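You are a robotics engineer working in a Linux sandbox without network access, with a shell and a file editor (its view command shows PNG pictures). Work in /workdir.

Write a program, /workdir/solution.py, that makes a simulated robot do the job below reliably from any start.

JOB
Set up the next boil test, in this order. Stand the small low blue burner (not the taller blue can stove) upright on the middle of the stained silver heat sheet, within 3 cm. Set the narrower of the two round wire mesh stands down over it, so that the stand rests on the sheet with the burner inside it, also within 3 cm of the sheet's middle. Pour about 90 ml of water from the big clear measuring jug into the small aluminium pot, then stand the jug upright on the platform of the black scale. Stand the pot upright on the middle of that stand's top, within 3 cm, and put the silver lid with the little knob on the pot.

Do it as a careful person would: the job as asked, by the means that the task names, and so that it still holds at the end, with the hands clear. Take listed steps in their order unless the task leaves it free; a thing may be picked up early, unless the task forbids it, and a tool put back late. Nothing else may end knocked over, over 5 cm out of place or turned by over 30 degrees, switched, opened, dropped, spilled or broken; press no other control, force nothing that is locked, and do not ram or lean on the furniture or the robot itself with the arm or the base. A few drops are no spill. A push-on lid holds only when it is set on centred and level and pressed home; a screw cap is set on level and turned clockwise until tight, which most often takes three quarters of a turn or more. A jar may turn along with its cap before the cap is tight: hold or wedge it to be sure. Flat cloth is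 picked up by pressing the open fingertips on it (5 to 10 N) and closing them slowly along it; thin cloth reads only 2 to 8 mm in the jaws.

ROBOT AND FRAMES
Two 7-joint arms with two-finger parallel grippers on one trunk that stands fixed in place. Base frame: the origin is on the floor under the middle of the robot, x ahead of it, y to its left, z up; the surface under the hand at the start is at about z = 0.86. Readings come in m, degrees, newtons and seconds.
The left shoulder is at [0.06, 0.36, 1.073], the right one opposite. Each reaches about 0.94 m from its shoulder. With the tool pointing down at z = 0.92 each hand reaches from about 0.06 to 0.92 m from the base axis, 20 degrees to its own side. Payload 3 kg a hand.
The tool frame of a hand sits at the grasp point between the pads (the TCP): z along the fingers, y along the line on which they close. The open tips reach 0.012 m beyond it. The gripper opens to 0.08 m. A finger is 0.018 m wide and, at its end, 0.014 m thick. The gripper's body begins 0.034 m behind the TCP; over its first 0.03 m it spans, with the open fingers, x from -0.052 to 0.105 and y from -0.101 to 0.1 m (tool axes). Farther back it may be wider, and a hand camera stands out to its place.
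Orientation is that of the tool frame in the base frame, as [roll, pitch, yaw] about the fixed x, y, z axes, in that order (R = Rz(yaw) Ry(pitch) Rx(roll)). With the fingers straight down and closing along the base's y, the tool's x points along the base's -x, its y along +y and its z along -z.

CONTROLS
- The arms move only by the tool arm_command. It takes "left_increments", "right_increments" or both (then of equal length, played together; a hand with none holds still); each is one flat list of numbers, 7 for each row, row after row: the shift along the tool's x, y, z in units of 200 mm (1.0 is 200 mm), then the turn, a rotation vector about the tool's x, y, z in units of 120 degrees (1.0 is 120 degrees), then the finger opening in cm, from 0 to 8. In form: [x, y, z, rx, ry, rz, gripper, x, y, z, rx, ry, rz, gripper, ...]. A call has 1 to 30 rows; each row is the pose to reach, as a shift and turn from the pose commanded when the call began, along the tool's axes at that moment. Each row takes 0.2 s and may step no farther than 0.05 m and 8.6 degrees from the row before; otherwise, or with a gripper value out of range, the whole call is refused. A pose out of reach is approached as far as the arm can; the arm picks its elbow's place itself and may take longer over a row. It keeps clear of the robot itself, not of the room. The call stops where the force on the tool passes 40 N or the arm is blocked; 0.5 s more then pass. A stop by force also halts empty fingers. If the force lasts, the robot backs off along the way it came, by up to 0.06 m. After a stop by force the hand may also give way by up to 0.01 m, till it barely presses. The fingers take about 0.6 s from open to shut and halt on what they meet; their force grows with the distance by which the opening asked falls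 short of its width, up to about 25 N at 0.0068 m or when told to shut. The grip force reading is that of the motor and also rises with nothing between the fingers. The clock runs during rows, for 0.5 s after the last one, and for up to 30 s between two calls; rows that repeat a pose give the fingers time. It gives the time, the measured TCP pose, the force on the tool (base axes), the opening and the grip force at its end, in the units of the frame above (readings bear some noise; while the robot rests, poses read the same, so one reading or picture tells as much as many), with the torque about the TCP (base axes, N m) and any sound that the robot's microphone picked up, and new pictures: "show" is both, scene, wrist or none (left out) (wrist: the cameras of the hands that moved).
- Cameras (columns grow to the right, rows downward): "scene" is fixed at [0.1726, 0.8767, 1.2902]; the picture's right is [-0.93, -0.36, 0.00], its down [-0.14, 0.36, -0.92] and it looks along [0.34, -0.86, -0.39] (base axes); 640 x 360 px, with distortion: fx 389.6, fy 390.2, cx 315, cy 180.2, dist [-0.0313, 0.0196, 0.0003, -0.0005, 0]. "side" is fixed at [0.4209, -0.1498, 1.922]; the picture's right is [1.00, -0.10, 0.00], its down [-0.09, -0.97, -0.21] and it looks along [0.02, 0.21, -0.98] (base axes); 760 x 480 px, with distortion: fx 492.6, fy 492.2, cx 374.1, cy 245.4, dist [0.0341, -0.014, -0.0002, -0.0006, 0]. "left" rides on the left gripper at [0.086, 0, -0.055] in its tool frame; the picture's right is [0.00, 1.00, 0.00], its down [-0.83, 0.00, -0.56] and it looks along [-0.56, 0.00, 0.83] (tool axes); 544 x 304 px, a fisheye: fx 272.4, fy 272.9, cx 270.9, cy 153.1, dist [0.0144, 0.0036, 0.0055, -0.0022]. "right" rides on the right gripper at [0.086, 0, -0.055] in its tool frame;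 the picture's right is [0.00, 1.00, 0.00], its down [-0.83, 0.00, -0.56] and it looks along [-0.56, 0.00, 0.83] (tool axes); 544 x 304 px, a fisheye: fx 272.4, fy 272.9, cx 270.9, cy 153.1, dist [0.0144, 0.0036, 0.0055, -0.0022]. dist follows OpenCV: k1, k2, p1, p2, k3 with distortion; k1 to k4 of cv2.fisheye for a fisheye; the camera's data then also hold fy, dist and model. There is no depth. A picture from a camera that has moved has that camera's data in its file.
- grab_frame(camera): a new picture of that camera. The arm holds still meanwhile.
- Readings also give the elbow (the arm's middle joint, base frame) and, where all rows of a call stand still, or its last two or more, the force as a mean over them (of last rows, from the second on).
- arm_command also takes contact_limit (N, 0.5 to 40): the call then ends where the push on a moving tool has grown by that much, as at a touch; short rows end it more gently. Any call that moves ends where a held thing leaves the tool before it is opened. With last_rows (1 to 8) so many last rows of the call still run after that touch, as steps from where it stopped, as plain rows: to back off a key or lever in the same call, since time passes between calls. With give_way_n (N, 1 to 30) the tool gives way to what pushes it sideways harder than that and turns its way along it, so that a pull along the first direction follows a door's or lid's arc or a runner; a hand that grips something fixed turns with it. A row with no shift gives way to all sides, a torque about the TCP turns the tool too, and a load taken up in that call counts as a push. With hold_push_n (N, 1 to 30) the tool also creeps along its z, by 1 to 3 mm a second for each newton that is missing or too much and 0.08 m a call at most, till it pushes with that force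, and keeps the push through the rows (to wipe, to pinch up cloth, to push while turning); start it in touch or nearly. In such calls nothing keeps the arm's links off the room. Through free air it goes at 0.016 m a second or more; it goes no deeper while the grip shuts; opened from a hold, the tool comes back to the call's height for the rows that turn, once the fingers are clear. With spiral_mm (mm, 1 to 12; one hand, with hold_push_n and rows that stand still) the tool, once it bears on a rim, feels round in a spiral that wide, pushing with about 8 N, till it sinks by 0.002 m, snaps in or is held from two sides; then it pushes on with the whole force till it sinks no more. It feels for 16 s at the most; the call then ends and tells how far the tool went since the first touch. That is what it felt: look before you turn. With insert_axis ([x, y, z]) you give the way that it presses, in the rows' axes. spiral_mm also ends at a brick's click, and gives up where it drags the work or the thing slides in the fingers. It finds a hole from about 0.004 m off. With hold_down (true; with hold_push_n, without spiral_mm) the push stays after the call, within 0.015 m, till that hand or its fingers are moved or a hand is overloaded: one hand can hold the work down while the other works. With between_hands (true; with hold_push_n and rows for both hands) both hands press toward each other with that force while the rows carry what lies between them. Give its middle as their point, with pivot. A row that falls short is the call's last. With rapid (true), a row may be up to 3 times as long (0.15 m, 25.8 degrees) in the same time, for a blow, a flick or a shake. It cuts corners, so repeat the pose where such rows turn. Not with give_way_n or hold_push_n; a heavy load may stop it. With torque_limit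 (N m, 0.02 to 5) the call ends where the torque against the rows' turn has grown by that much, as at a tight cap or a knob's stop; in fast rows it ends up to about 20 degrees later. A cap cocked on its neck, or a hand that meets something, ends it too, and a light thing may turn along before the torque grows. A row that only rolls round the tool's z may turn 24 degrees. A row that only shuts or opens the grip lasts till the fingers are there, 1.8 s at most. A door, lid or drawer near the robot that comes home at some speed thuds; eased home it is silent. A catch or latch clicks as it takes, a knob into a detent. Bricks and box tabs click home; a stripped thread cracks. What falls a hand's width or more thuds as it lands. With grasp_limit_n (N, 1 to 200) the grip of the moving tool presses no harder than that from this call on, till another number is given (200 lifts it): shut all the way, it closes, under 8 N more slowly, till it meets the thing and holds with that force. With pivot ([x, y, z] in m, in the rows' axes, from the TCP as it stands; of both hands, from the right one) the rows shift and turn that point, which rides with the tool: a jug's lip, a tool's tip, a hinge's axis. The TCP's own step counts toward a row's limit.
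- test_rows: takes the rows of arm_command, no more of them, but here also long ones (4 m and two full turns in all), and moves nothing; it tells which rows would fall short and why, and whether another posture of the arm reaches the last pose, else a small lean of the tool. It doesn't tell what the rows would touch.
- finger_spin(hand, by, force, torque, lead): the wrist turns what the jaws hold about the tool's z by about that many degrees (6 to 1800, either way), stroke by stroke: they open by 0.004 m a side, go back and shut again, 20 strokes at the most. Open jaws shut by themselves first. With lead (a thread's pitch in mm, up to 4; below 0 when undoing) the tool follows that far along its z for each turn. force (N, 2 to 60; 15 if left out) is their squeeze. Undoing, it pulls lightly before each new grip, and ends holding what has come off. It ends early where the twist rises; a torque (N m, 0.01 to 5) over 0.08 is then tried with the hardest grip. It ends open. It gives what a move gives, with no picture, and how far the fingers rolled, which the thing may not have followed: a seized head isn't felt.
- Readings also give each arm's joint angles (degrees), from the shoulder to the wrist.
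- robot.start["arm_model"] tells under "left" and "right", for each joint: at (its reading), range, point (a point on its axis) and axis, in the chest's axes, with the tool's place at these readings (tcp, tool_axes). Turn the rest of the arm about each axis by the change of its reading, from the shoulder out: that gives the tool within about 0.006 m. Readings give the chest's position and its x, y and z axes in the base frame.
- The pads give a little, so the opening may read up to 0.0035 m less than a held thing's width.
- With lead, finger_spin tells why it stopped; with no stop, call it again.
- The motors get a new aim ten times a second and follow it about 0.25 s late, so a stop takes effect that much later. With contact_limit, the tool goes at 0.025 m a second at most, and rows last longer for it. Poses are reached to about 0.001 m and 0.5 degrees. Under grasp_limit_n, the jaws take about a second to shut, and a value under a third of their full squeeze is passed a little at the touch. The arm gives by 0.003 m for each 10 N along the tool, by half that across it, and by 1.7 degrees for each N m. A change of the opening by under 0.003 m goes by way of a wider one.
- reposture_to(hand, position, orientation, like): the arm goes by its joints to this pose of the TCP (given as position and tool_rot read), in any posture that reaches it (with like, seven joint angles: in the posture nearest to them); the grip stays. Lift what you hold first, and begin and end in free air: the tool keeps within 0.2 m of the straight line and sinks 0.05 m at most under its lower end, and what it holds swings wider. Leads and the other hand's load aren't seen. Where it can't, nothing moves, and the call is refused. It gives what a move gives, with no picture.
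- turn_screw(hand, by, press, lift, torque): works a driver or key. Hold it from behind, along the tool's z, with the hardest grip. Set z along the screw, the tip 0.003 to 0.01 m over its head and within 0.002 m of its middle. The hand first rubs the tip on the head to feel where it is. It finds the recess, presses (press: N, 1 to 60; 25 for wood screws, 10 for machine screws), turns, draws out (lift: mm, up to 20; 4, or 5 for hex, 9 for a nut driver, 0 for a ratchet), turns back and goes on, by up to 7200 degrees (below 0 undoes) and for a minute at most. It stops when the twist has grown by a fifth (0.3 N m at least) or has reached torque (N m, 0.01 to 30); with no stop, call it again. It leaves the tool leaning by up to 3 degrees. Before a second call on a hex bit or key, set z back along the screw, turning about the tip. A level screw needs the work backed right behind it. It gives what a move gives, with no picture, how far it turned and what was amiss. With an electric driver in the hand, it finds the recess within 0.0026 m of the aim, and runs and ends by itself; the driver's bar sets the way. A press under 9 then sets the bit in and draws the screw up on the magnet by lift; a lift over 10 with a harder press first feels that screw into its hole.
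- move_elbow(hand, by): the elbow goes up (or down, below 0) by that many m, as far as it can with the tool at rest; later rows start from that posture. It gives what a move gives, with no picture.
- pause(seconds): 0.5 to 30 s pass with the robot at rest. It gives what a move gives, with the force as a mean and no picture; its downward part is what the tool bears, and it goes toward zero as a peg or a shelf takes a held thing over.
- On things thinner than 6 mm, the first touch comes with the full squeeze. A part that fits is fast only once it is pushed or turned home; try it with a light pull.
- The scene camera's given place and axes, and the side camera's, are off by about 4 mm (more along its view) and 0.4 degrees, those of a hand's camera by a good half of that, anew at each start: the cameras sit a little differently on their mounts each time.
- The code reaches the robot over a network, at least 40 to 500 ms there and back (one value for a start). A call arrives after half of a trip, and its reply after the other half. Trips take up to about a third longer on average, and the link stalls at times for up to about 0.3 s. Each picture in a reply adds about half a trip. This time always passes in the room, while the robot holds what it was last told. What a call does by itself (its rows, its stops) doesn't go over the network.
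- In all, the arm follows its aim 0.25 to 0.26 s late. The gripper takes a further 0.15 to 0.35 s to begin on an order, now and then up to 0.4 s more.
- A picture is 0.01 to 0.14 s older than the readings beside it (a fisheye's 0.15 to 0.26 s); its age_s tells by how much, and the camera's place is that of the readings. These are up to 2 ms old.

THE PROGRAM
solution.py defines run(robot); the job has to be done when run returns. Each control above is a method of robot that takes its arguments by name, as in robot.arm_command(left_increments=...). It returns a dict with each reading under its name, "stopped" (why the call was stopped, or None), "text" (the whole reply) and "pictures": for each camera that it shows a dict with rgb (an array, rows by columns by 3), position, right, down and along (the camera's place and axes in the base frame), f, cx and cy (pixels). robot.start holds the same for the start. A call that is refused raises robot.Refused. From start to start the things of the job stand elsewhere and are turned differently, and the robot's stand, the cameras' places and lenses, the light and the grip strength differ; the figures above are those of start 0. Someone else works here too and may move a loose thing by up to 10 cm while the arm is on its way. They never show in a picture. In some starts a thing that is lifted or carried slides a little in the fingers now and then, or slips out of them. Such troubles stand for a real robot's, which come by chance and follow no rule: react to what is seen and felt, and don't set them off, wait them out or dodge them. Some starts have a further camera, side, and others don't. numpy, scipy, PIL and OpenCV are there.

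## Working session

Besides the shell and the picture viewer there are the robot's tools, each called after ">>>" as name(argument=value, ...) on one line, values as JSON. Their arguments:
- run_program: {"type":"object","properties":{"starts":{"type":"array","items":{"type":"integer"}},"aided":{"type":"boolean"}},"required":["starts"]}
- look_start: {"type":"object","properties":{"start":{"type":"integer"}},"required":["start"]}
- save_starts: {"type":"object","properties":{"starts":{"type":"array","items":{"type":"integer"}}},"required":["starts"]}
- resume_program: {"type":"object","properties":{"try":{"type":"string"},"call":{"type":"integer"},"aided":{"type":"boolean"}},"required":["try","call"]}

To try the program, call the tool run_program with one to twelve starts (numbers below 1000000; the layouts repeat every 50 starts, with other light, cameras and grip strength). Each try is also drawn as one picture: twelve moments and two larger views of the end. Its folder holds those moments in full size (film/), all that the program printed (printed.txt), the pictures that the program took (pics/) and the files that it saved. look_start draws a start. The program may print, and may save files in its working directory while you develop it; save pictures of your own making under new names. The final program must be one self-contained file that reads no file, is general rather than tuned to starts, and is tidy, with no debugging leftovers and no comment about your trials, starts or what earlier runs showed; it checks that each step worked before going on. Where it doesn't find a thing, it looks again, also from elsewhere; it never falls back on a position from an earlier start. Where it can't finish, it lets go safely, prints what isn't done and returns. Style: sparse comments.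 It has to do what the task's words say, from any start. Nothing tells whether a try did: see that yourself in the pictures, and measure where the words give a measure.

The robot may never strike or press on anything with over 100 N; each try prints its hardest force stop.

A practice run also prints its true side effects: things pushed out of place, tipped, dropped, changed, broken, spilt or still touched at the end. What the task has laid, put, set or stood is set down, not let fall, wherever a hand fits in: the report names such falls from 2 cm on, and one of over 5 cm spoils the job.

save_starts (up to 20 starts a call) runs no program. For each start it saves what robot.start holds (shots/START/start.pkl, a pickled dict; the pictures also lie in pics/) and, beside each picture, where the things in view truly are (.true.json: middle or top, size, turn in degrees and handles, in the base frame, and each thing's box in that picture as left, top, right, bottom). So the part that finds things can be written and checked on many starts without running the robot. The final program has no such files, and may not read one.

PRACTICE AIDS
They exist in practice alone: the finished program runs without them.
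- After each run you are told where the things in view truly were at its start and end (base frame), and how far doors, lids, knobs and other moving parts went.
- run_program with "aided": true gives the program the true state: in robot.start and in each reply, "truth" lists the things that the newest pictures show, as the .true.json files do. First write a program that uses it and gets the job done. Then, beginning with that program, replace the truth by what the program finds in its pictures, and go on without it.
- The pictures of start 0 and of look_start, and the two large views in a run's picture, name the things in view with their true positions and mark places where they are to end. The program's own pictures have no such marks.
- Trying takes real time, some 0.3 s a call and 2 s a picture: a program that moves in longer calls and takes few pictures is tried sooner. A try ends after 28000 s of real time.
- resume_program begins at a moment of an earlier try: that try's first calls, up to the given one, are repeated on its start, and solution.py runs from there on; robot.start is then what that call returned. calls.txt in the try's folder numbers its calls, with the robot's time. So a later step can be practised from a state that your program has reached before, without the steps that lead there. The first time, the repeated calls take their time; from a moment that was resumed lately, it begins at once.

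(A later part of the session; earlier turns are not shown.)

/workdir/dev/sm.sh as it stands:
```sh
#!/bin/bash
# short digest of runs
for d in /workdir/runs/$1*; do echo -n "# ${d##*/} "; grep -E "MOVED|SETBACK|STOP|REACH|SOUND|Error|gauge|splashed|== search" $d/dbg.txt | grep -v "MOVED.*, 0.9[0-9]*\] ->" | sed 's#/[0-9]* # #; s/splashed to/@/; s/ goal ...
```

>>> run_program(starts=[28,29,30,32,33,36,37,39], aided=true)

```text
start 28: the program ran to its end; ended at 620 s after 217 calls; force stops 0; side effects: none; picture: runs/024_start28/film.png
truly, at the start (base frame, m): small blue burner middle [0.481, 0.126, 0.871], turned 105.0 degrees; aluminium heat sheet middle [0.744, 0.23, 0.861], turned -90.0 degrees; small mesh pot stand middle [0.789, 0.268, 0.88], turned -62.0 degrees; water jug middle [0.47, -0.003, 0.932], turned 17.0 degrees; aluminium pot middle [0.761, 0.163, 0.891], turned -90.0 degrees; scale platform top [0.562, -0.22, 0.878], turned -90.0 degrees; small mesh pot stand top top [0.789, 0.268, 0.898], turned -90.0 degrees; aluminium pot lid middle [0.446, 0.261, 0.87], turned -21.0 degrees; scale power button middle [0.482, -0.177, 0.876], slid to -0.0 (shut 0.0, open 0.002); black digital scale middle [0.54, -0.22, 0.869], turned -90.0 degrees; scale tare button middle [0.482, -0.263, 0.876], slid to -0.0 (shut 0.0, open 0.002); enamel mug middle [0.75, -0.27, 0.9], turned -120.0 degrees; white bottle cap middle [0.79, -0.145, 0.867], turned -90.0 degrees; teaspoon middle [0.655, -0.3, 0.867], turned -87.0 degrees; thermometer probe middle [0.906, 0.122, 0.981], turned -90.0 degrees
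truly, at the end (base frame, m): small blue burner middle [0.735, 0.227, 0.873], turned -175.0 degrees; aluminium heat sheet middle [0.744, 0.23, 0.861], turned -90.0 degrees; small mesh pot stand middle [0.734, 0.228, 0.88], turned -63.0 degrees; water jug middle [0.562, -0.207, 0.95], turned 86.0 degrees; aluminium pot middle [0.742, 0.23, 0.928], turned -84.0 degrees; scale platform top [0.562, -0.22, 0.878], turned -90.0 degrees; small mesh pot stand top top [0.734, 0.228, 0.898], turned -91.0 degrees; aluminium pot lid middle [0.737, 0.23, 0.966], turned -21.0 degrees; scale tare button middle [0.482, -0.263, 0.876], slid to -0.0 (shut 0.0, open 0.002); scale power button middle [0.482, -0.177, 0.876], slid to -0.0 (shut 0.0, open 0.002); black digital scale middle [0.54, -0.22, 0.869], turned -90.0 degrees; teaspoon middle [0.655, -0.3, 0.867], turned -87.0 degrees; sponge middle [0.69, -0.465, 0.876]
truly, parts that move: scale power button slides from 0 (shut) to 2 (open) mm: -0 at the start, -0 to -0 on the way, -0 at the end; scale tare button slides from 0 (shut) to 2 (open) mm: -0 at the start, -0 to -0 on the way, -0 at the end; thermometer power button slides from 0 (shut) to 2 (open) mm: -0 at the start, -0 to -0 on the way, -0 at the end
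The boil test is set up.
Water poured, by weight: 87 ml
620/1659 end water 87.0 setbacks []

start 29: the program ran to its end; ended at 658 s after 215 calls; force stops 0; side effects: none; picture: runs/024_start29/film.png
truly, at the start (base frame, m): small blue burner middle [0.419, 0.117, 0.871], turned 15.0 degrees; aluminium heat sheet middle [0.694, 0.079, 0.861], turned -90.0 degrees; small mesh pot stand middle [0.739, 0.118, 0.88], turned -62.0 degrees; water jug middle [0.39, -0.154, 0.932], turned -30.0 degrees; aluminium pot middle [0.711, 0.013, 0.891], turned -90.0 degrees; scale platform top [0.512, -0.37, 0.878], turned -90.0 degrees; small mesh pot stand top top [0.739, 0.118, 0.898], turned -90.0 degrees; aluminium pot lid middle [0.362, 0.276, 0.87], turned -55.0 degrees; square mesh trivet middle [0.695, 0.345, 0.861], turned -82.0 degrees; thermometer probe middle [0.856, -0.028, 0.981], turned -90.0 degrees; scale power button middle [0.432, -0.327, 0.876], slid to -0.0 (shut 0.0, open 0.002); black digital scale middle [0.49, -0.37, 0.869], turned -90.0 degrees; white bottle cap middle [0.74, -0.295, 0.867], turned -90.0 degrees; enamel mug middle [0.7, -0.42, 0.9], turned -120.0 degrees; kit bin lid middle [0.938, -0.175, 1.023], turned to -0.0 degrees (shut 0.0, open 110.0); scale tare button middle [0.432, -0.413, 0.876], slid to -0.0 (shut 0.0, open 0.002)
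truly, at the end (base frame, m): small blue burner middle [0.687, 0.078, 0.873], turned 14.0 degrees; aluminium heat sheet middle [0.694, 0.079, 0.861], turned -90.0 degrees; small mesh pot stand middle [0.686, 0.082, 0.88], turned -62.0 degrees; water jug middle [0.508, -0.355, 0.95], turned 114.0 degrees; aluminium pot middle [0.69, 0.079, 0.928], turned -90.0 degrees; scale platform top [0.512, -0.37, 0.878], turned -90.0 degrees; small mesh pot stand top top [0.686, 0.082, 0.898], turned -90.0 degrees; aluminium pot lid middle [0.685, 0.079, 0.966], turned -55.0 degrees; scale tare button middle [0.432, -0.413, 0.876], slid to -0.0 (shut 0.0, open 0.002); scale power button middle [0.432, -0.327, 0.876], slid to -0.0 (shut 0.0, open 0.002); black digital scale middle [0.49, -0.37, 0.869], turned -90.0 degrees; teaspoon middle [0.605, -0.45, 0.867], turned -87.0 degrees; lighter trigger middle [0.617, 0.54, 0.881], slid to -0.0 (shut 0.0, open 0.003); green long lighter middle [0.619, 0.513, 0.87], turned -86.0 degrees; enamel mug middle [0.7, -0.42, 0.9], turned -120.0 degrees; sponge middle [0.64, -0.615, 0.876]
truly, parts that move: scale power button slides from 0 (shut) to 2 (open) mm: -0 at the start, -0 to -0 on the way, -0 at the end; kit bin lid turns from 0 (shut) to 110 (open) degrees: -0 at the start, -0 to -0 on the way, -0 at the end; scale tare button slides from 0 (shut) to 2 (open) mm: -0 at the start, -0 to -0 on the way, -0 at the end; lighter trigger slides from 0 (shut) to 3 (open) mm: -0 at the start, -0 to -0 on the way, -0 at the end
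The boil test is set up.
Water poured, by weight: 88 ml
658/1773 end water 88.0 setbacks []

start 30: the program ran to its end; ended at 659 s after 227 calls; force stops 0; side effects: none; picture: runs/024_start30/film.png
truly, at the start (base frame, m): small blue burner middle [0.368, 0.128, 0.871], turned -136.0 degrees; aluminium heat sheet middle [0.694, 0.229, 0.861], turned -90.0 degrees; small mesh pot stand middle [0.739, 0.268, 0.88], turned -62.0 degrees; water jug middle [0.402, -0.035, 0.932], turned -45.0 degrees; aluminium pot middle [0.711, 0.163, 0.891], turned -90.0 degrees; scale platform top [0.512, -0.22, 0.878], turned -90.0 degrees; small mesh pot stand top top [0.739, 0.268, 0.898], turned -90.0 degrees; aluminium pot lid middle [0.518, 0.358, 0.87], turned -160.0 degrees; thermometer probe middle [0.856, 0.122, 0.981], turned -90.0 degrees; square mesh trivet middle [0.695, 0.495, 0.861], turned -82.0 degrees; kit bin lid middle [0.938, -0.025, 1.023], turned to -0.0 degrees (shut 0.0, open 110.0); white bottle cap middle [0.74, -0.145, 0.867], turned -90.0 degrees; scale power button middle [0.432, -0.177, 0.876], slid to -0.0 (shut 0.0, open 0.002); enamel mug middle [0.7, -0.27, 0.9], turned -120.0 degrees; black digital scale middle [0.49, -0.22, 0.869], turned -90.0 degrees; small measuring cup middle [0.795, 0.505, 0.88], turned -70.0 degrees
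truly, at the end (base frame, m): small blue burner middle [0.686, 0.227, 0.873], turned -108.0 degrees; aluminium heat sheet middle [0.694, 0.229, 0.861], turned -90.0 degrees; small mesh pot stand middle [0.685, 0.23, 0.88], turned -62.0 degrees; water jug middle [0.507, -0.207, 0.95], turned 119.0 degrees; aluminium pot middle [0.689, 0.229, 0.928], turned -89.0 degrees; scale platform top [0.512, -0.22, 0.878], turned -90.0 degrees; small mesh pot stand top top [0.685, 0.23, 0.898], turned -90.0 degrees; aluminium pot lid middle [0.684, 0.229, 0.966], turned -160.0 degrees; scale tare button middle [0.432, -0.263, 0.876], slid to -0.0 (shut 0.0, open 0.002); black digital scale middle [0.49, -0.22, 0.869], turned -90.0 degrees; scale power button middle [0.432, -0.177, 0.876], slid to -0.0 (shut 0.0, open 0.002); teaspoon middle [0.605, -0.3, 0.867], turned -87.0 degrees; sponge middle [0.64, -0.465, 0.876]
truly, parts that move: kit bin lid turns from 0 (shut) to 110 (open) degrees: -0 at the start, -0 to -0 on the way, -0 at the end; scale power button slides from 0 (shut) to 2 (open) mm: -0 at the start, -0 to -0 on the way, -0 at the end; scale tare button slides from 0 (shut) to 2 (open) mm: -0 at the start, -0 to -0 on the way, -0 at the end; lighter trigger slides from 0 (shut) to 3 (open) mm: -0 at the start, -0 to -0 on the way, -0 at the end
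Trying again: the left arm stopped: stopped in row 17 (left hand): the held thing left the tool; the commanded pose is now the measured one
The boil test is set up.
Water poured, by weight: 93 ml
659/1774 end water 92.6 setbacks ['the left arm stopped: stopped in row 17 (left hand): the hel']

start 32: the program ran to its end; ended at 650 s after 242 calls; force stops 0; side effects: none; picture: runs/024_start32/film.png
truly, at the start (base frame, m): small blue burner middle [0.337, 0.158, 0.871], turned 80.0 degrees; aluminium heat sheet middle [0.694, 0.18, 0.861], turned -90.0 degrees; small mesh pot stand middle [0.739, 0.218, 0.88], turned -62.0 degrees; water jug middle [0.403, 0.027, 0.932], turned -171.0 degrees; aluminium pot middle [0.711, 0.113, 0.891], turned -90.0 degrees; scale platform top [0.512, -0.27, 0.878], turned -90.0 degrees; small mesh pot stand top top [0.739, 0.218, 0.898], turned -90.0 degrees; aluminium pot lid middle [0.451, 0.46, 0.87], turned 103.0 degrees; scale power button middle [0.432, -0.227, 0.876], slid to -0.0 (shut 0.0, open 0.002); black digital scale middle [0.49, -0.27, 0.869], turned -90.0 degrees; scale tare button middle [0.432, -0.313, 0.876], slid to -0.0 (shut 0.0, open 0.002); square mesh trivet middle [0.695, 0.445, 0.861], turned -82.0 degrees
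truly, at the end (base frame, m): small blue burner middle [0.686, 0.178, 0.873], turned 110.0 degrees; aluminium heat sheet middle [0.694, 0.18, 0.861], turned -90.0 degrees; small mesh pot stand middle [0.686, 0.182, 0.88], turned -64.0 degrees; water jug middle [0.512, -0.255, 0.95], turned 86.0 degrees; aluminium pot middle [0.692, 0.178, 0.928], turned -84.0 degrees; scale platform top [0.512, -0.27, 0.878], turned -90.0 degrees; small mesh pot stand top top [0.686, 0.182, 0.898], turned -92.0 degrees; aluminium pot lid middle [0.686, 0.178, 0.967], turned 103.0 degrees; scale tare button middle [0.432, -0.313, 0.876], slid to -0.0 (shut 0.0, open 0.002); scale power button middle [0.432, -0.227, 0.876], slid to -0.0 (shut 0.0, open 0.002); black digital scale middle [0.49, -0.27, 0.869], turned -90.0 degrees; teaspoon middle [0.605, -0.35, 0.867], turned -87.0 degrees; sponge middle [0.64, -0.515, 0.876]; lighter trigger middle [0.617, 0.64, 0.881], slid to -0.0 (shut 0.0, open 0.003)
truly, parts that move: scale power button slides from 0 (shut) to 2 (open) mm: -0 at the start, -0 to -0 on the way, -0 at the end; scale tare button slides from 0 (shut) to 2 (open) mm: -0 at the start, -0 to -0 on the way, -0 at the end; lighter trigger slides from 0 (shut) to 3 (open) mm: -0 at the start, -0 to -0 on the way, -0 at the end; kit bin lid turns from 0 (shut) to 110 (open) degrees: -0 at the start, -0 to -0 on the way, -0 at the end; stopwatch start button slides from 0 (shut) to 2 (open) mm: -0 at the start, -0 to -0 on the way, -0 at the end; stopwatch reset button slides from 0 (shut) to 2 (open) mm: -0 at the start, -0 to -0 on the way, -0 at the end
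Trying again: the left arm stopped: stopped in row 10 (left hand): the held thing left the tool; the commanded pose is now the measured one
The boil test is set up.
Water poured, by weight: 88 ml
650/1838 end water 88.2 setbacks ['the left arm stopped: stopped in row 10 (left hand): the hel']

start 33: the program ran to its end; ended at 642 s after 221 calls; force stops 0; side effects: none; picture: runs/024_start33/film.png
truly, at the start (base frame, m): small blue burner middle [0.498, 0.276, 0.871], turned -5.0 degrees; aluminium heat sheet middle [0.694, 0.179, 0.861], turned -90.0 degrees; small mesh pot stand middle [0.739, 0.218, 0.88], turned -62.0 degrees; water jug middle [0.412, -0.092, 0.932], turned -168.0 degrees; aluminium pot middle [0.711, 0.113, 0.891], turned -90.0 degrees; scale platform top [0.512, -0.27, 0.878], turned -90.0 degrees; small mesh pot stand top top [0.739, 0.218, 0.898], turned -90.0 degrees; aluminium pot lid middle [0.355, 0.081, 0.87], turned 43.0 degrees; scale power button middle [0.432, -0.227, 0.876], slid to -0.0 (shut 0.0, open 0.002); black digital scale middle [0.49, -0.27, 0.869], turned -90.0 degrees; scale tare button middle [0.432, -0.313, 0.876], slid to -0.0 (shut 0.0, open 0.002); enamel mug middle [0.7, -0.32, 0.9], turned -120.0 degrees; teaspoon middle [0.605, -0.35, 0.867], turned -87.0 degrees; white bottle cap middle [0.74, -0.195, 0.867], turned -90.0 degrees; thermometer probe middle [0.856, 0.072, 0.981], turned -90.0 degrees; square mesh trivet middle [0.695, 0.445, 0.861], turned -82.0 degrees
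truly, at the end (base frame, m): small blue burner middle [0.687, 0.178, 0.873], turned 20.0 degrees; aluminium heat sheet middle [0.694, 0.179, 0.861], turned -90.0 degrees; small mesh pot stand middle [0.685, 0.18, 0.88], turned -64.0 degrees; water jug middle [0.509, -0.256, 0.95], turned 101.0 degrees; aluminium pot middle [0.691, 0.174, 0.928], turned -91.0 degrees; scale platform top [0.512, -0.27, 0.878], turned -90.0 degrees; small mesh pot stand top top [0.685, 0.18, 0.898], turned -92.0 degrees; aluminium pot lid middle [0.686, 0.174, 0.966], turned 42.0 degrees; scale tare button middle [0.432, -0.313, 0.876], slid to -0.0 (shut 0.0, open 0.002); scale power button middle [0.432, -0.227, 0.876], slid to -0.0 (shut 0.0, open 0.002); black digital scale middle [0.49, -0.27, 0.869], turned -90.0 degrees; teaspoon middle [0.605, -0.35, 0.867], turned -87.0 degrees; sponge middle [0.64, -0.515, 0.876]; lighter trigger middle [0.617, 0.64, 0.881], slid to -0.0 (shut 0.0, open 0.003)
truly, parts that move: scale power button slides from 0 (shut) to 2 (open) mm: -0 at the start, -0 to -0 on the way, -0 at the end; scale tare button slides from 0 (shut) to 2 (open) mm: -0 at the start, -0 to -0 on the way, -0 at the end; lighter trigger slides from 0 (shut) to 3 (open) mm: -0 at the start, -0 to -0 on the way, -0 at the end
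The boil test is set up.
Water poured, by weight: 86 ml
641/1638 end water 85.8 setbacks []

start 36: the program ran to its end; ended at 671 s after 213 calls; force stops 0; side effects: none; picture: runs/024_start36/film.png
truly, at the start (base frame, m): small blue burner middle [0.477, 0.281, 0.871], turned 49.0 degrees; aluminium heat sheet middle [0.694, 0.129, 0.861], turned -90.0 degrees; small mesh pot stand middle [0.739, 0.168, 0.88], turned -62.0 degrees; water jug middle [0.394, -0.03, 0.932], turned -152.0 degrees; aluminium pot middle [0.711, 0.063, 0.891], turned -90.0 degrees; scale platform top [0.512, -0.32, 0.878], turned -90.0 degrees; small mesh pot stand top top [0.739, 0.168, 0.898], turned -90.0 degrees; aluminium pot lid middle [0.461, 0.136, 0.87], turned -84.0 degrees; scale power button middle [0.432, -0.277, 0.876], slid to -0.0 (shut 0.0, open 0.002); black digital scale middle [0.49, -0.32, 0.869], turned -90.0 degrees; white bottle cap middle [0.74, -0.245, 0.867], turned -90.0 degrees; enamel mug middle [0.7, -0.37, 0.9], turned -120.0 degrees; scale tare button middle [0.432, -0.363, 0.876], slid to -0.0 (shut 0.0, open 0.002); thermometer probe middle [0.856, 0.022, 0.981], turned -90.0 degrees; teaspoon middle [0.605, -0.4, 0.867], turned -87.0 degrees; kit bin lid middle [0.938, -0.125, 1.023], turned to -0.0 degrees (shut 0.0, open 110.0)
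truly, at the end (base frame, m): small blue burner middle [0.686, 0.128, 0.873], turned 45.0 degrees; aluminium heat sheet middle [0.694, 0.129, 0.861], turned -90.0 degrees; small mesh pot stand middle [0.686, 0.13, 0.88], turned -63.0 degrees; water jug middle [0.511, -0.305, 0.95], turned 86.0 degrees; aluminium pot middle [0.69, 0.131, 0.928], turned -90.0 degrees; scale platform top [0.512, -0.32, 0.878], turned -90.0 degrees; small mesh pot stand top top [0.686, 0.13, 0.898], turned -91.0 degrees; aluminium pot lid middle [0.685, 0.131, 0.966], turned -85.0 degrees; scale tare button middle [0.432, -0.363, 0.876], slid to -0.0 (shut 0.0, open 0.002); scale power button middle [0.432, -0.277, 0.876], slid to -0.0 (shut 0.0, open 0.002); black digital scale middle [0.49, -0.32, 0.869], turned -90.0 degrees; teaspoon middle [0.605, -0.4, 0.867], turned -87.0 degrees; sponge middle [0.64, -0.565, 0.876]; green long lighter middle [0.619, 0.563, 0.87], turned -86.0 degrees; enamel mug middle [0.7, -0.37, 0.9], turned -120.0 degrees; square mesh trivet middle [0.695, 0.395, 0.861], turned -82.0 degrees
truly, parts that move: scale power button slides from 0 (shut) to 2 (open) mm: -0 at the start, -0 to -0 on the way, -0 at the end; scale tare button slides from 0 (shut) to 2 (open) mm: -0 at the start, -0 to -0 on the way, -0 at the end; kit bin lid turns from 0 (shut) to 110 (open) degrees: -0 at the start, -0 to -0 on the way, -0 at the end; lighter trigger slides from 0 (shut) to 3 (open) mm: -0 at the start, -0 to -0 on the way, -0 at the end; stopwatch start button slides from 0 (shut) to 2 (open) mm: -0 at the start, -0 to -0 on the way, -0 at the end
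Trying again: the burner has moved
The boil test is set up.
Water poured, by weight: 86 ml
671/1850 end water 86.3 setbacks ['the burner has moved ']

start 37: the program ran to its end; ended at 665 s after 225 calls; force stops 0; side effects: none; picture: runs/024_start37/film.png
truly, at the start (base frame, m): small blue burner middle [0.367, 0.144, 0.871], turned -108.0 degrees; aluminium heat sheet middle [0.694, 0.23, 0.861], turned -90.0 degrees; small mesh pot stand middle [0.739, 0.268, 0.88], turned -62.0 degrees; water jug middle [0.402, -0.071, 0.932], turned -5.0 degrees; aluminium pot middle [0.711, 0.163, 0.891], turned -90.0 degrees; scale platform top [0.512, -0.22, 0.878], turned -90.0 degrees; small mesh pot stand top top [0.739, 0.268, 0.898], turned -90.0 degrees; aluminium pot lid middle [0.524, 0.531, 0.87], turned 58.0 degrees; scale power button middle [0.432, -0.177, 0.876], slid to -0.0 (shut 0.0, open 0.002); square mesh trivet middle [0.695, 0.495, 0.861], turned -82.0 degrees; black digital scale middle [0.49, -0.22, 0.869], turned -90.0 degrees; scale tare button middle [0.432, -0.263, 0.876], slid to -0.0 (shut 0.0, open 0.002)
truly, at the end (base frame, m): small blue burner middle [0.684, 0.228, 0.873], turned -100.0 degrees; aluminium heat sheet middle [0.694, 0.23, 0.861], turned -90.0 degrees; small mesh pot stand middle [0.683, 0.231, 0.88], turned -65.0 degrees; water jug middle [0.506, -0.208, 0.95], turned 119.0 degrees; aluminium pot middle [0.689, 0.229, 0.928], turned -89.0 degrees; scale platform top [0.512, -0.22, 0.878], turned -90.0 degrees; small mesh pot stand top top [0.683, 0.231, 0.898], turned -93.0 degrees; aluminium pot lid middle [0.683, 0.229, 0.966], turned 58.0 degrees; scale tare button middle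 [0.432, -0.263, 0.876], slid to -0.0 (shut 0.0, open 0.002); black digital scale middle [0.49, -0.22, 0.869], turned -90.0 degrees; scale power button middle [0.432, -0.177, 0.876], slid to -0.0 (shut 0.0, open 0.002); teaspoon middle [0.605, -0.3, 0.867], turned -87.0 degrees; sponge middle [0.64, -0.465, 0.876]
truly, parts that move: scale power button slides from 0 (shut) to 2 (open) mm: -0 at the start, -0 to -0 on the way, -0 at the end; scale tare button slides from 0 (shut) to 2 (open) mm: -0 at the start, -0 to -0 on the way, -0 at the end; thermometer power button slides from 0 (shut) to 2 (open) mm: -0 at the start, -0 to -0 on the way, -0 at the end; kit bin lid turns from 0 (shut) to 110 (open) degrees: -0 at the start, -0 to -0 on the way, -0 at the end; lighter trigger slides from 0 (shut) to 3 (open) mm: -0 at the start, -0 to -0 on the way, -0 at the end; stopwatch start button slides from 0 (shut) to 2 (open) mm: -0 at the start, -0 to -0 on the way, -0 at the end; stopwatch reset button slides from 0 (shut) to 2 (open) mm: -0 at the start, -0 to -0 on the way, -0 at the end
Trying again: the left arm stopped: stopped in row 13 (left hand): the held thing left the tool; the commanded pose is now the measured one
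The boil test is set up.
Water poured, by weight: 88 ml
665/1776 end water 88.0 setbacks ['the left arm stopped: stopped in row 13 (left hand): the hel']

start 39: the program ran to its end; ended at 610 s after 211 calls; force stops 0; side effects: none; picture: runs/024_start39/film.png
truly, at the start (base frame, m): small blue burner middle [0.335, 0.037, 0.871], turned 95.0 degrees; aluminium heat sheet middle [0.694, 0.179, 0.861], turned -90.0 degrees; small mesh pot stand middle [0.739, 0.218, 0.88], turned -62.0 degrees; water jug middle [0.473, -0.046, 0.932], turned 180.0 degrees; aluminium pot middle [0.711, 0.113, 0.891], turned -90.0 degrees; scale platform top [0.512, -0.27, 0.878], turned -90.0 degrees; small mesh pot stand top top [0.739, 0.218, 0.898], turned -90.0 degrees; aluminium pot lid middle [0.355, 0.444, 0.87], turned -120.0 degrees; enamel mug middle [0.7, -0.32, 0.9], turned -120.0 degrees; white bottle cap middle [0.74, -0.195, 0.867], turned -90.0 degrees; thermometer power button middle [0.847, -0.235, 0.888], slid to -0.0 (shut 0.0, open 0.002); teaspoon middle [0.605, -0.35, 0.867], turned -87.0 degrees; thermometer unit button middle [0.847, -0.265, 0.888], slid to -0.0 (shut 0.0, open 0.002); black digital scale middle [0.49, -0.27, 0.869], turned -90.0 degrees; lid middle [0.91, -0.35, 0.967], turned -100.0 degrees; kit bin lid middle [0.938, -0.075, 1.023], turned to -0.0 degrees (shut 0.0, open 110.0)
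truly, at the end (base frame, m): small blue burner middle [0.686, 0.178, 0.873], turned 100.0 degrees; aluminium heat sheet middle [0.694, 0.179, 0.861], turned -90.0 degrees; small mesh pot stand middle [0.685, 0.177, 0.88], turned -62.0 degrees; water jug middle [0.509, -0.256, 0.95], turned 101.0 degrees; aluminium pot middle [0.692, 0.18, 0.928], turned -89.0 degrees; scale platform top [0.512, -0.27, 0.878], turned -90.0 degrees; small mesh pot stand top top [0.685, 0.177, 0.898], turned -90.0 degrees; aluminium pot lid middle [0.687, 0.179, 0.966], turned -120.0 degrees; scale tare button middle [0.432, -0.313, 0.876], slid to -0.0 (shut 0.0, open 0.002); scale power button middle [0.432, -0.227, 0.876], slid to -0.0 (shut 0.0, open 0.002); black digital scale middle [0.49, -0.27, 0.869], turned -90.0 degrees; teaspoon middle [0.605, -0.35, 0.867], turned -87.0 degrees; sponge middle [0.64, -0.515, 0.876]; lighter trigger middle [0.617, 0.64, 0.881], slid to -0.0 (shut 0.0, open 0.003); square mesh trivet middle [0.695, 0.445, 0.861], turned -82.0 degrees; enamel mug middle [0.7, -0.32, 0.9], turned -120.0 degrees
truly, parts that move: thermometer power button slides from 0 (shut) to 2 (open) mm: -0 at the start, -0 to -0 on the way, -0 at the end; thermometer unit button slides from 0 (shut) to 2 (open) mm: -0 at the start, -0 to -0 on the way, -0 at the end; kit bin lid turns from 0 (shut) to 110 (open) degrees: -0 at the start, -0 to -0 on the way, -0 at the end; scale power button slides from 0 (shut) to 2 (open) mm: -0 at the start, -0 to -0 on the way, -0 at the end; scale tare button slides from 0 (shut) to 2 (open) mm: -0 at the start, -0 to -0 on the way, -0 at the end; lighter trigger slides from 0 (shut) to 3 (open) mm: -0 at the start, -0 to -0 on the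 way, -0 at the end; stopwatch start button slides from 0 (shut) to 2 (open) mm: -0 at the start, -0 to -0 on the way, -0 at the end; stopwatch reset button slides from 0 (shut) to 2 (open) mm: -0 at the start, -0 to -0 on the way, -0 at the end
Trying again: the lid has moved
The boil test is set up.
Water poured, by weight: 87 ml
610/1685 end water 86.8 setbacks ['the lid has moved ']
```

```bash
cd /workdir/dev; ./sm.sh 024 130; cat p22.py; ls ../runs/024_start30; cat ../runs/024_start30/printed.txt
```

```text
# 024_start28 172    MOVED small blue burner [0.737, 0.23, 0.887] -> [0.735, 0.227, 0.873] -175.0 0;337 0.0;355 @ 62.84;416 42.1;426 @ 65.17;487 87.0; lid err [0.7 0.2 0.5] tilt 3 
# 024_start29 356 0.0;375 @ 62.93;436 40.1;446 @ 65.35;508 88.0;653    MOVED small mesh pot stand [0.686, 0.078, 0.88] -> [0.686, 0.082, 0.88] -62.0 0; lid err [-0.4  1.3  0.5] tilt 3 
# 024_start30 149 STOP stopped in row 17 (left hand): the held thing left the tool; the commanded pose is now the measured one;149 SETBACK the left arm stopped: stopped in row 17 (left hand): the held thing left the tool; the commanded pose is now the measu;154 == search burner;157    MOVED small blue burner [0.367, 0.128, 0.885] -> [0.547, 0.188, 0.871] -108.0 0;382 0.0;400 @ 62.87;462 46.2;472 @ 65.29;534 92.6; lid err [-0.2  0.3  0.5] tilt 3 
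# 024_start32 334 0.0;353 @ 63.26;414 51.5;424 @ 65.38;485 88.2;538 STOP stopped in row 10 (left hand): the held thing left the tool; the commanded pose is now the measured one;538 SETBACK the left arm stopped: stopped in row 10 (left hand): the held thing left the tool; the commanded pose is now the measu;543 == search pot;646    MOVED small mesh pot stand [0.686, 0.179, 0.88] -> [0.686, 0.182, 0.88] -64.0 0; lid err [-0.2  0.3 -0.5] tilt 4 
# 024_start33 350 0.0;368 @ 62.77;429 40.4;439 @ 65.2;500 85.8; lid err [-0.  -0.1  0.5] tilt 1 
# 024_start36 140    MOVED small blue burner [0.477, 0.281, 0.871] -> [0.51, 0.358, 0.871] 44.0 0;140 SETBACK the burner has moved ;372 0.0;394 @ 62.93;456 50.6;467 @ 64.75;528 86.3; lid err [-0.8  0.7  0.5] tilt 3 
# 024_start37 150 STOP stopped in row 13 (left hand): the held thing left the tool; the commanded pose is now the measured one;150 SETBACK the left arm stopped: stopped in row 13 (left hand): the held thing left the tool; the commanded pose is now the measu;155 == search burner;158    MOVED small blue burner [0.367, 0.143, 0.886] -> [0.469, 0.173, 0.871] -104.0 0;378 0.0;396 @ 62.93;457 34.5;468 @ 65.92;529 88.0; lid err [ 1.4 -0.4  0.5] tilt 0 
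# 024_start39 328 0.0;346 @ 62.71;407 37.4;417 @ 65.29;478 86.8;556    MOVED aluminium pot lid [0.355, 0.444, 0.87] -> [0.416, 0.497, 0.87] -121.0 0;556 SETBACK the lid has moved ; lid err [0.2 0.1 0.5] tilt 1 
from lib import *
run,t0,t1,name=sys.argv[1],float(sys.argv[2]),float(sys.argv[3]),sys.argv[4]; side=sys.argv[5] if len(sys.argv)>5 else 'left'
for k,kw,r in pickle.load(open(f'/workdir/runs/{run}/calls.pkl','rb')):
    if 'time' in r and t0<=r['time']<=t1 and side+'_position' in r:
        j=[(x['centre'],x['yaw'],x.get('tilt')) for x in r.get('truth') or [] if x['name']==NAMES[name]]
        print(r['time'],k[:5],len(kw.get(side+'_increments',[]))//7,r[side+'_position'],r[side+'_opening'],r[side+'_finger_force'],j,(r['stopped'] or '')[:20])
calls.pkl
calls.txt
dbg.txt
film
film.png
log.pkl
pics
printed.txt
solution.py
Trying again: the left arm stopped: stopped in row 17 (left hand): the held thing left the tool; the commanded pose is now the measured one
The boil test is set up.
Water poured, by weight: 93 ml
659/1774 end water 92.6 setbacks ['the left arm stopped: stopped in row 17 (left hand): the hel']
```

View /workdir/runs/024_start30/film.png

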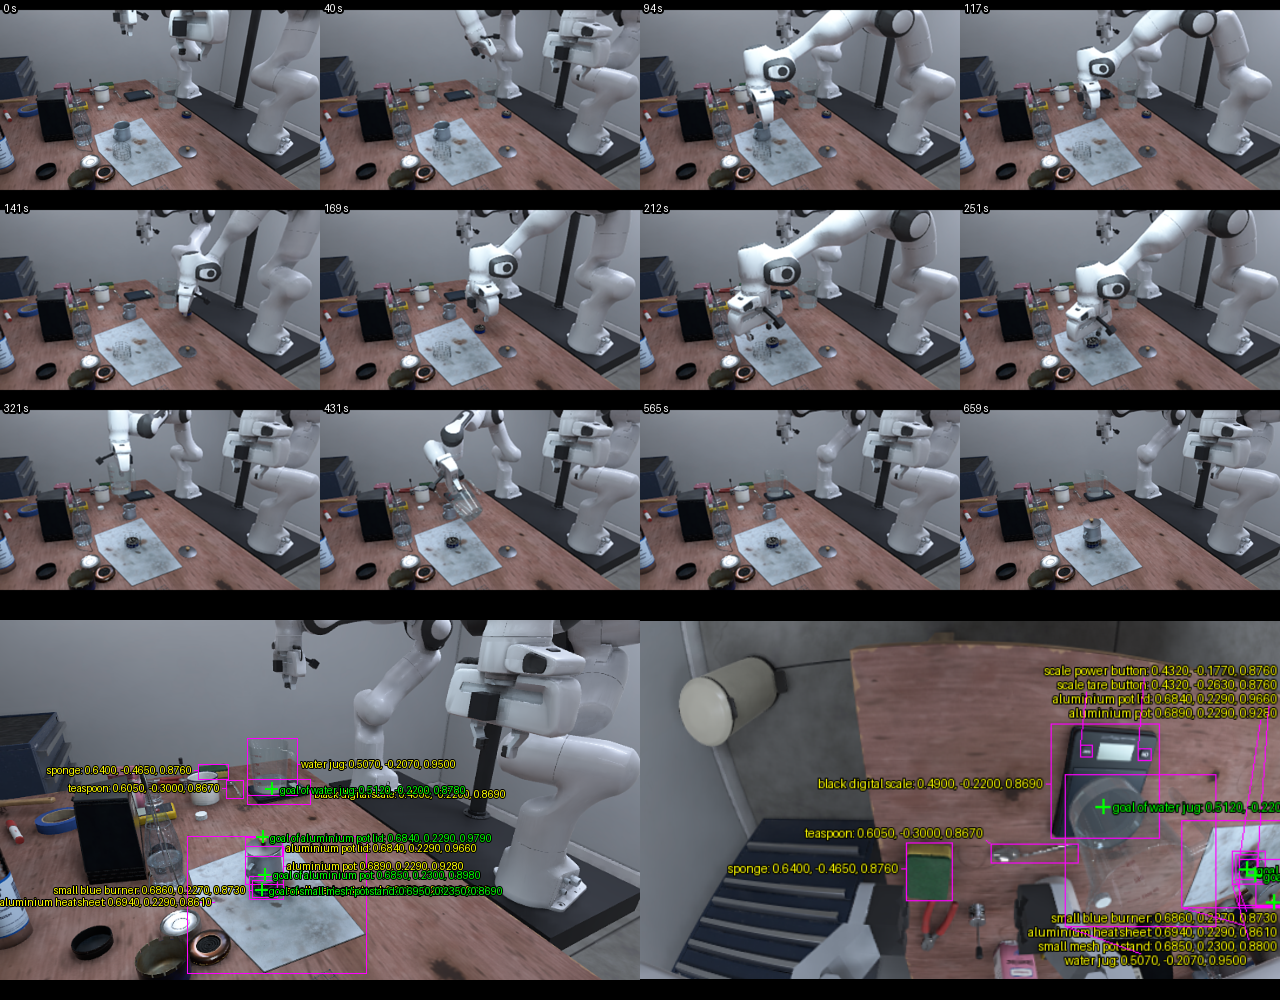

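```bash
cd /workdir/runs && for d in 0*; do [ -f $d/dbg.txt ] && grep -B12 -E "held thing left|slipped out" $d/dbg.txt | grep -E "==|STOP" | tr '\n' ' ' | cut -c1-150 | sed "s/^/$d: /" | grep -E "STOP|==" ; done; ls | wc -l; ls | sed 's/.*start//' | sort -n | uniq | tr '\n' ' '
```

```text
018_start35: 858/1683 STOP stopped in row 13 (right hand): the held thing left the tool; the commanded pose is now the measured one 
022_start12: 585/1334 == place_lid 619/1378 STOP stopped in row 11 (left hand): the held thing left the tool; the commanded pose is now the measured one 
023_start18: 586/1246 == place_pot 617/1293 STOP stopped in row 10 (left hand): the held thing left the tool; the commanded pose is now the measured one 
023_start81: 509/1138 == place_pot 540/1181 STOP stopped in row 4 (left hand): the held thing left the tool; the commanded pose is now the measured one 544/1185 ==
024_start30: 120/379 == place_burner 149/423 STOP stopped in row 17 (left hand): the held thing left the tool; the commanded pose is now the measured one 
024_start32: 509/1460 == place_pot 538/1590 STOP stopped in row 10 (left hand): the held thing left the tool; the commanded pose is now the measured one 
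024_start37: 121/363 == place_burner 150/406 STOP stopped in row 13 (left hand): the held thing left the tool; the commanded pose is now the measured one 
66
0 1 2 3 4 5 6 7 8 9 10 11 12 13 14 15 16 17 18 19 20 21 22 23 24 25 26 27 28 29 30 31 32 33 34 35 36 37 38 39 81 
```

```bash
cd /workdir/dev && python3 p22.py 024_start32 525 600 pot | cut -c1-170; grep -A45 "== place_pot" ../runs/024_start32/dbg.txt | cut -c1-150 | head -70
```

```text
525.2 arm_c 3 [0.6266, -0.0413, 0.9345] 0.08 0.0 [([0.631, -0.043, 0.889], -89.0, 0)] 
526.4 arm_c 3 [0.6268, -0.0411, 0.9359] 0.08 0.2 [([0.631, -0.043, 0.889], -89.0, 0)] 
527.6 arm_c 3 [0.6251, -0.0421, 0.9369] 0.08 0.0 [([0.631, -0.043, 0.889], -89.0, 0)] 
529.9 arm_c 8 [0.6249, -0.0411, 0.9017] 0.08 0.2 [([0.631, -0.043, 0.889], -89.0, 0)] 
532.1 arm_c 6 [0.625, -0.0411, 0.9019] 0.0626 21.4 [([0.631, -0.041, 0.889], -89.0, 0)] 
533.7 arm_c 5 [0.6253, -0.041, 0.9167] 0.0626 21.7 [([0.631, -0.041, 0.904], -89.0, 0)] 
534.8 pause 0 [0.6252, -0.041, 0.9166] 0.0626 21.6 [([0.631, -0.041, 0.904], -89.0, 0)] 
538.5 arm_c 11 [0.6827, 0.0715, 0.9498] 0.0001 16.8 [([0.654, 0.012, 0.891], -85.0, 0)] stopped in row 10 (l
541.1 pause 0 [0.6818, 0.071, 0.9488] 0.0001 16.5 [([0.654, 0.012, 0.891], -85.0, 0)] 
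543.1 arm_c 7 [0.6822, 0.071, 1.0142] 0.0001 16.3 [([0.654, 0.012, 0.891], -85.0, 0)] 
545.1 arm_c 7 [0.6449, 0.0894, 1.0965] 0.0001 16.3 [([0.654, 0.012, 0.891], -85.0, 0)] 
546.2 pause 0 [0.645, 0.0894, 1.0964] 0.0001 16.4 [([0.654, 0.012, 0.891], -85.0, 0)] 
549.5 arm_c 13 [0.6844, 0.1112, 1.0962] 0.0001 17.0 [([0.654, 0.012, 0.891], -85.0, 0)] 
550.6 pause 0 [0.6844, 0.1113, 1.0963] 0.0001 16.2 [([0.654, 0.012, 0.891], -85.0, 0)] 
557.6 arm_c 18 [0.6476, 0.0136, 0.9687] 0.0796 0.0 [([0.654, 0.012, 0.891], -85.0, 0)] 
558.7 pause 0 [0.6475, 0.0135, 0.9687] 0.0796 0.1 [([0.654, 0.012, 0.891], -85.0, 0)] 
560.7 arm_c 5 [0.6467, 0.012, 0.9437] 0.0796 0.0 [([0.654, 0.012, 0.891], -85.0, 0)] 
561.9 arm_c 3 [0.6473, 0.0139, 0.9437] 0.0796 0.0 [([0.654, 0.012, 0.891], -85.0, 0)] 
563.0 arm_c 3 [0.648, 0.0147, 0.9438] 0.0796 0.1 [([0.654, 0.012, 0.891], -85.0, 0)] 
564.1 pause 0 [0.6479, 0.0146, 0.9439] 0.0796 0.0 [([0.654, 0.012, 0.891], -85.0, 0)] 
565.7 arm_c 3 [0.6471, 0.013, 0.9388] 0.0796 0.0 [([0.654, 0.012, 0.891], -85.0, 0)] 
566.9 arm_c 3 [0.648, 0.0125, 0.9391] 0.0796 0.0 [([0.654, 0.012, 0.891], -85.0, 0)] 
569.2 arm_c 8 [0.6477, 0.0126, 0.9038] 0.0796 0.0 [([0.654, 0.012, 0.891], -85.0, 0)] 
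571.4 arm_c 6 [0.6477, 0.0126, 0.9039] 0.0625 22.0 [([0.654, 0.013, 0.891], -85.0, 0)] 
573.0 arm_c 5 [0.6478, 0.013, 0.9191] 0.0625 22.3 [([0.654, 0.013, 0.906], -85.0, 0)] 
574.1 pause 0 [0.6477, 0.0129, 0.9189] 0.0625 21.9 [([0.654, 0.013, 0.906], -85.0, 0)] 
576.7 arm_c 4 [0.6474, 0.013, 0.9554] 0.0625 22.6 [([0.654, 0.013, 0.943], -85.0, 0)] 
578.9 arm_c 8 [0.7058, 0.1085, 0.9597] 0.0625 22.6 [([0.712, 0.109, 0.947], -85.0, 0)] 
580.0 pause 0 [0.7057, 0.1081, 0.9599] 0.0625 22.1 [([0.712, 0.108, 0.947], -85.0, 0)] 
583.4 arm_c 6 [0.6858, 0.1768, 0.9557] 0.0625 22.3 [([0.692, 0.177, 0.943], -85.0, 0)] 
584.5 pause 0 [0.6861, 0.1768, 0.9553] 0.0625 22.3 [([0.693, 0.177, 0.942], -85.0, 0)] 
586.8 arm_c 3 [0.6869, 0.1762, 0.9503] 0.0625 22.6 [([0.693, 0.177, 0.938], -85.0, 0)] 
588.7 arm_c 11 [0.6871, 0.1768, 0.9402] 0.0625 21.9 [([0.694, 0.177, 0.927], -85.0, 0)] stopped in row 6 (le
590.9 arm_c 6 [0.6865, 0.176, 0.9403] 0.0797 0.0 [([0.693, 0.177, 0.928], -85.0, 0)] 
593.1 arm_c 8 [0.6863, 0.1761, 1.0051] 0.0797 0.1 [([0.693, 0.177, 0.928], -85.0, 0)] 
594.2 pause 0 [0.6863, 0.1762, 1.0053] 0.0797 0.0 [([0.693, 0.177, 0.928], -85.0, 0)] 
597.8 arm_c 13 [0.4487, 0.4579, 0.9854] 0.0397 0.1 [([0.693, 0.177, 0.928], -85.0, 0)] 
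599.2 arm_c 4 [0.4492, 0.4576, 0.9477] 0.0397 0.0 [([0.693, 0.177, 0.928], -85.0, 0)] 
509/1460 == place_pot
518/1542 pic 31 look<hold<place_pot
518/1542   fit pot 0.72 shift [ 0.1 -1.   0. ] err [-0.7 -0.1  0.3] -1d tilt 0 
524/1554 pic 32 look<hold<place_pot
524/1554   fit pot 0.64 shift [0.  0.1 0. ] err [-0.6 -0.   0.3] -1d tilt 0 
532/1570 fingers 0 0.0626 None
535/1577 pic 33 regard_load<hold<place_pot
535/1578   fit pot 0.67 shift [-0.7  1.6  0.5] err [-1.1 -0.4  0.5] -1d tilt 0 
535/1578   fit pot 0.60 shift [ 0.1  1.5 10.9] err [-0.3 -0.4 -0.1] -1d tilt 0 
535/1578   fit pot 0.20 shift [0.3 2.  3.9] err [ -0.1   0.1 -18.1] -1d tilt 0 
535/1579   fit pot 0.70 shift [ 0.7 -1.8 -5.6] err [-0.4 -2.2 -5.1] -1d tilt 0 [-0.7  4.3]
538/1590 STOP stopped in row 10 (left hand): the held thing left the tool; the commanded pose is now the measured one
538/1590 SETBACK the left arm stopped: stopped in row 10 (left hand): the held thing left the tool; the commanded pose is now the measured one 
543/1601 == search pot
546/1610    MOVED aluminium pot [0.631, -0.041, 0.904] -> [0.654, 0.012, 0.891] -85.0 0
546/1610 pic 34 search<g<work
551/1619 pic 35 search<g<work
551/1619   seek pot
551/1622   fit pot 0.76 shift [-0.1  0.5  0. ] err [-0.9  0.1  0.3] -40d tilt 0 
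551/1622   orient pot 0->38 err [-0.9  0.1  0.3] -2d tilt 0
551/1622 == place_pot
559/1635 pic 36 look<hold<place_pot
559/1635   fit pot 0.63 shift [0.  0.1 0. ] err [-0.9  0.2  0.3] -2d tilt 0 
564/1645 pic 37 look<hold<place_pot
564/1645   fit pot 0.58 shift [ 0.2 -0.5  0. ] err [-0.7 -0.3  0.3] -2d tilt 0 
571/1661 fingers 0 0.0625 None
574/1670 pic 38 regard_load<hold<place_pot
574/1670   fit pot 0.65 shift [-0.4  0.5  0.3] err [-1.1 -0.5  0.6] -2d tilt 0 
574/1670   fit pot 0.58 shift [ 0.4  0.8 10.7] err [-0.3 -0.2  0. ] -2d tilt 0 
574/1671   fit pot 0.18 shift [1.4 2.1 3.4] err [  0.7   1.1 -18.3] -2d tilt 0 
574/1671   fit pot 0.69 shift [ 1.3 -3.9 -4.9] err [ 0.2 -4.4 -4.3] -2d tilt 0 [-2.6  3.4]
580/1685 pic 39 regard_load<look<peek
580/1685   fit pot 0.65 shift [ 0.4 -0.3 -0.1] err [-0.7 -0.7  0.5] -3d tilt 0 
580/1685   fit pot 0.59 shift [1.9 0.1 9.8] err [ 0.8 -0.2 -0.6] -3d tilt 0 
580/1686   fit pot 0.20 shift [0.7 0.9 3.5] err [ -0.3   0.6 -17.9] -3d tilt 0 
580/1686   fit pot 0.68 shift [-0.1 -3.3 -5.1] err [-0.8 -4.  -4.6] -3d tilt 0 [-2.1  4.3]
580/1686   fit stand 0.37 shift [ 0.8 -2.2  0. ] err [ 0.2 -1.5  0.3] -10d tilt 0 
580/1686 set_down pot [687.2 177.5 899. ] 0
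584/1699 pic 40 regard_load<set_down<g
584/1700   fit pot 0.67 shift [-0.3  0.2  0.1] err [-1.6 -0.8  0.9] -3d tilt 0 
584/1700   fit pot 0.60 shift [ 0.4  0.6 10.5] err [-0.9 -0.4  0.3] -3d tilt 0 
584/1700   fit pot 0.23 shift [-1.7 -1.  -7.2] err [ -3.   -2.  -28.3] -3d tilt 0 
584/1700   fit pot 0.70 shift [ 0.8 -2.4 -6. ] err [-0.8 -3.2 -5.1] -3d tilt 0 [-1.5  4.6]
591/1714 fingers 0.08 0.0797 None
594/1721 pic 41 look<set_down<g
594/1721   fit pot 0.67 shift [-0.6 -0.2  0. ] err [-1.2 -1.   0.3] -3d tilt 0 
594/1721 == place_lid
600/1734 pic 42 look<hold<fetch
600/1734   fit lid 0.81 shift [1.1 1.1 0. ] err [0.3 0.  0.5] tilt 0 
605/1742 pic 43 look<hold<fetch
605/1742   fit lid 0.79 shift [ 0.1 -0.1  0. ] err [ 0.4 -0.1  0.5] tilt 0 
614/1757 fingers 0 0.0145 None
617/1765 pic 44 regard_load<hold<fetch
617/1765   fit lid 0.69 shift [-0.2 -0.7  1.7] err [-0.2  0.1  1.3] tilt 0 
617/1766   fit lid 0.61 shift [ 0.3 -0.2 11.7] err [0.2 0.5 0.3] tilt 0 
617/1766   fit lid 0.28 shift [3.9 0.5 5.7] err [  3.8   1.3 -16.7] tilt 0 
617/1766   fit lid 0.70 shift [ 0.7  0.6 -0.6] err [0.5 0.7 0.7] tilt 0 [ 0.2 -1.6]
625/1785 pic 45 regard_load<look<peek
625/1785   fit lid 0.74 shift [ 0.3  0.3 -1.1] err [ 0.4 -0.1 -0.3] tilt 0 
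625/1786   fit lid 0.68 shift [0.5 0.3 9.7] err [ 0.6 -0.1 -0.5] tilt 0 
625/1786   fit lid 0.31 shift [5.5 1.3 2.4] err [  5.6   0.9 -18.8] tilt 0 
625/1786   fit lid 0.74 shift [ 0.1 -0.   0. ] err [ 0.4 -0.2 -0.2] tilt 0 [-0.7 -0.5]
625/1786   fit pot 0.64 shift [0.5 0.4 0. ] err [-0.7 -0.6  0.3] -3d tilt 0 
625/1786 set_down lid [687.  177.7 956. ] 15
629/1796 pic 46 regard_load<set_down<g
629/1796   fit lid 0.70 shift [ 0.3  0.1 -0.6] err [ 1.   0.1 -0.3] tilt 0 
```

```bash
cd /workdir/runs && grep -E "==|STOP|MOVED|SETBACK|SOUND|gauge|end" 018_start35/dbg.txt | cut -c1-170; cat 018_start35/printed.txt; ls -d *start35 *start38 *start34; cd ../dev; for r in 019 020 021; do ./sm.sh $r 100; done
```

```text
0/0 == survey
47/156 == move_aside pot
83/191    MOVED aluminium pot [0.761, 0.163, 0.891] -> [0.689, 0.219, 0.891] -93.0 0
83/193 SETBACK the pot has moved
87/197 == move_aside pot
120/253 == place_burner
166/328 == place_stand
208/403 == pour
342/593 gauge 0.0
428/829 gauge 47.1
434/843 SETBACK the pot has moved
438/847 == pour
511/948 gauge 43.0
595/1143 gauge 45.5
685/1383 gauge 60.8
691/1393 SETBACK the pot has moved
694/1397 == pour
768/1490 gauge 59.3
854/1662 gauge 58.8
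858/1683 STOP stopped in row 13 (right hand): the held thing left the tool; the commanded pose is now the measured one
858/1683 SETBACK the pour was cut short: stopped in row 13 (right hand): the held thing left the tool; the commanded pose is now the measured one
863/1800 == search jug
867/1870    MOVED water jug [0.601, -0.06, 1.048] -> [0.529, -0.032, 0.911] 101.0 86
867/1870    MOVED aluminium pot [0.648, -0.053, 0.889] -> [0.668, -0.065, 0.889] -80.0 0
899/2152 end water 58.8 setbacks ['the pot has moved', 'the pot has moved', 'the pot has moved', 'the pour was cut short: stopped in row 13 (right hand): the ']
Trying again: the pot has moved
Trying again: the pot has moved
Trying again: the pot has moved
Trying again: the pour was cut short: stopped in row 13 (right hand): the held thing left the tool; the commanded pose is now the measured one
Stopped: the jug cannot be found
Not done: the water in the pot; the jug on the scale; the pot on the stand; the lid on the pot; finding the jug again
Water poured, by weight: 59 ml
899/2152 end water 58.8 setbacks ['the pot has moved', 'the pot has moved', 'the pot has moved', 'the pour was cut short: stopped in row 13 (right hand): the ']
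013_start34
013_start35
013_start38
015_start35
018_start35
019_start35
021_start35
# 019_start26 # 019_start35  lid err [3.1 1.6 0. ] tilt 0 
# 020_start0 69 REACH time: 69.2 left_position: [0.3334, 0.3635, 1.0251] left_tool_rot: [179.9, 28.9, 136.2] left;169 pic 10 regard_load<gauge<g;169 0.0;195 @ 61.8;229 pic 12 regard_load<gauge<g;229 0.3;256 @ 64.8;320 pic 14 regard_load<gauge<g;320 22.8;348 @ 68.0;412 pic 16 regard_load<gauge<g;412 85.5;# 020_start2 # 021_start26 397 0.0;418 @ 61.62;479 30.2;491 @ 64.37;552 80.7;562 @ 64.81;624 101.1; lid err [0.4 1.2 0.5] tilt 3 
# 021_start31 223 SETBACK the jug has moved;355 0.0;376 @ 61.62;438 0.0;450 @ 65.92;511 0.0;523 @ 70.26;585 60.5;595 @ 71.64;656 87.0;744    MOVED aluminium pot lid [0.405, 0.165, 0.87] -> [0.438, 0.244, 0.87] 121.0 0;744 SETBACK the lid has moved; lid err [-0.7  1.2  0.5] tilt 3 
# 021_start35 88    MOVED aluminium pot [0.761, 0.163, 0.891] -> [0.682, 0.117, 0.891] -91.0 0;88 SETBACK the pot has moved;337 0.0;356 @ 61.57;417 36.9;426 @ 63.98;488 80.7;496 @ 64.45;557 91.4; lid err [-0.9  0.6  0.5] tilt 3 
# 021_start8 327 0.0;345 @ 61.49;406 28.5;417 @ 64.59;478 85.1;599    MOVED small mesh pot stand [0.686, 0.228, 0.88] -> [0.685, 0.231, 0.88] -63.0 0; lid err [0.5 0.8 0.5] tilt 2 
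```

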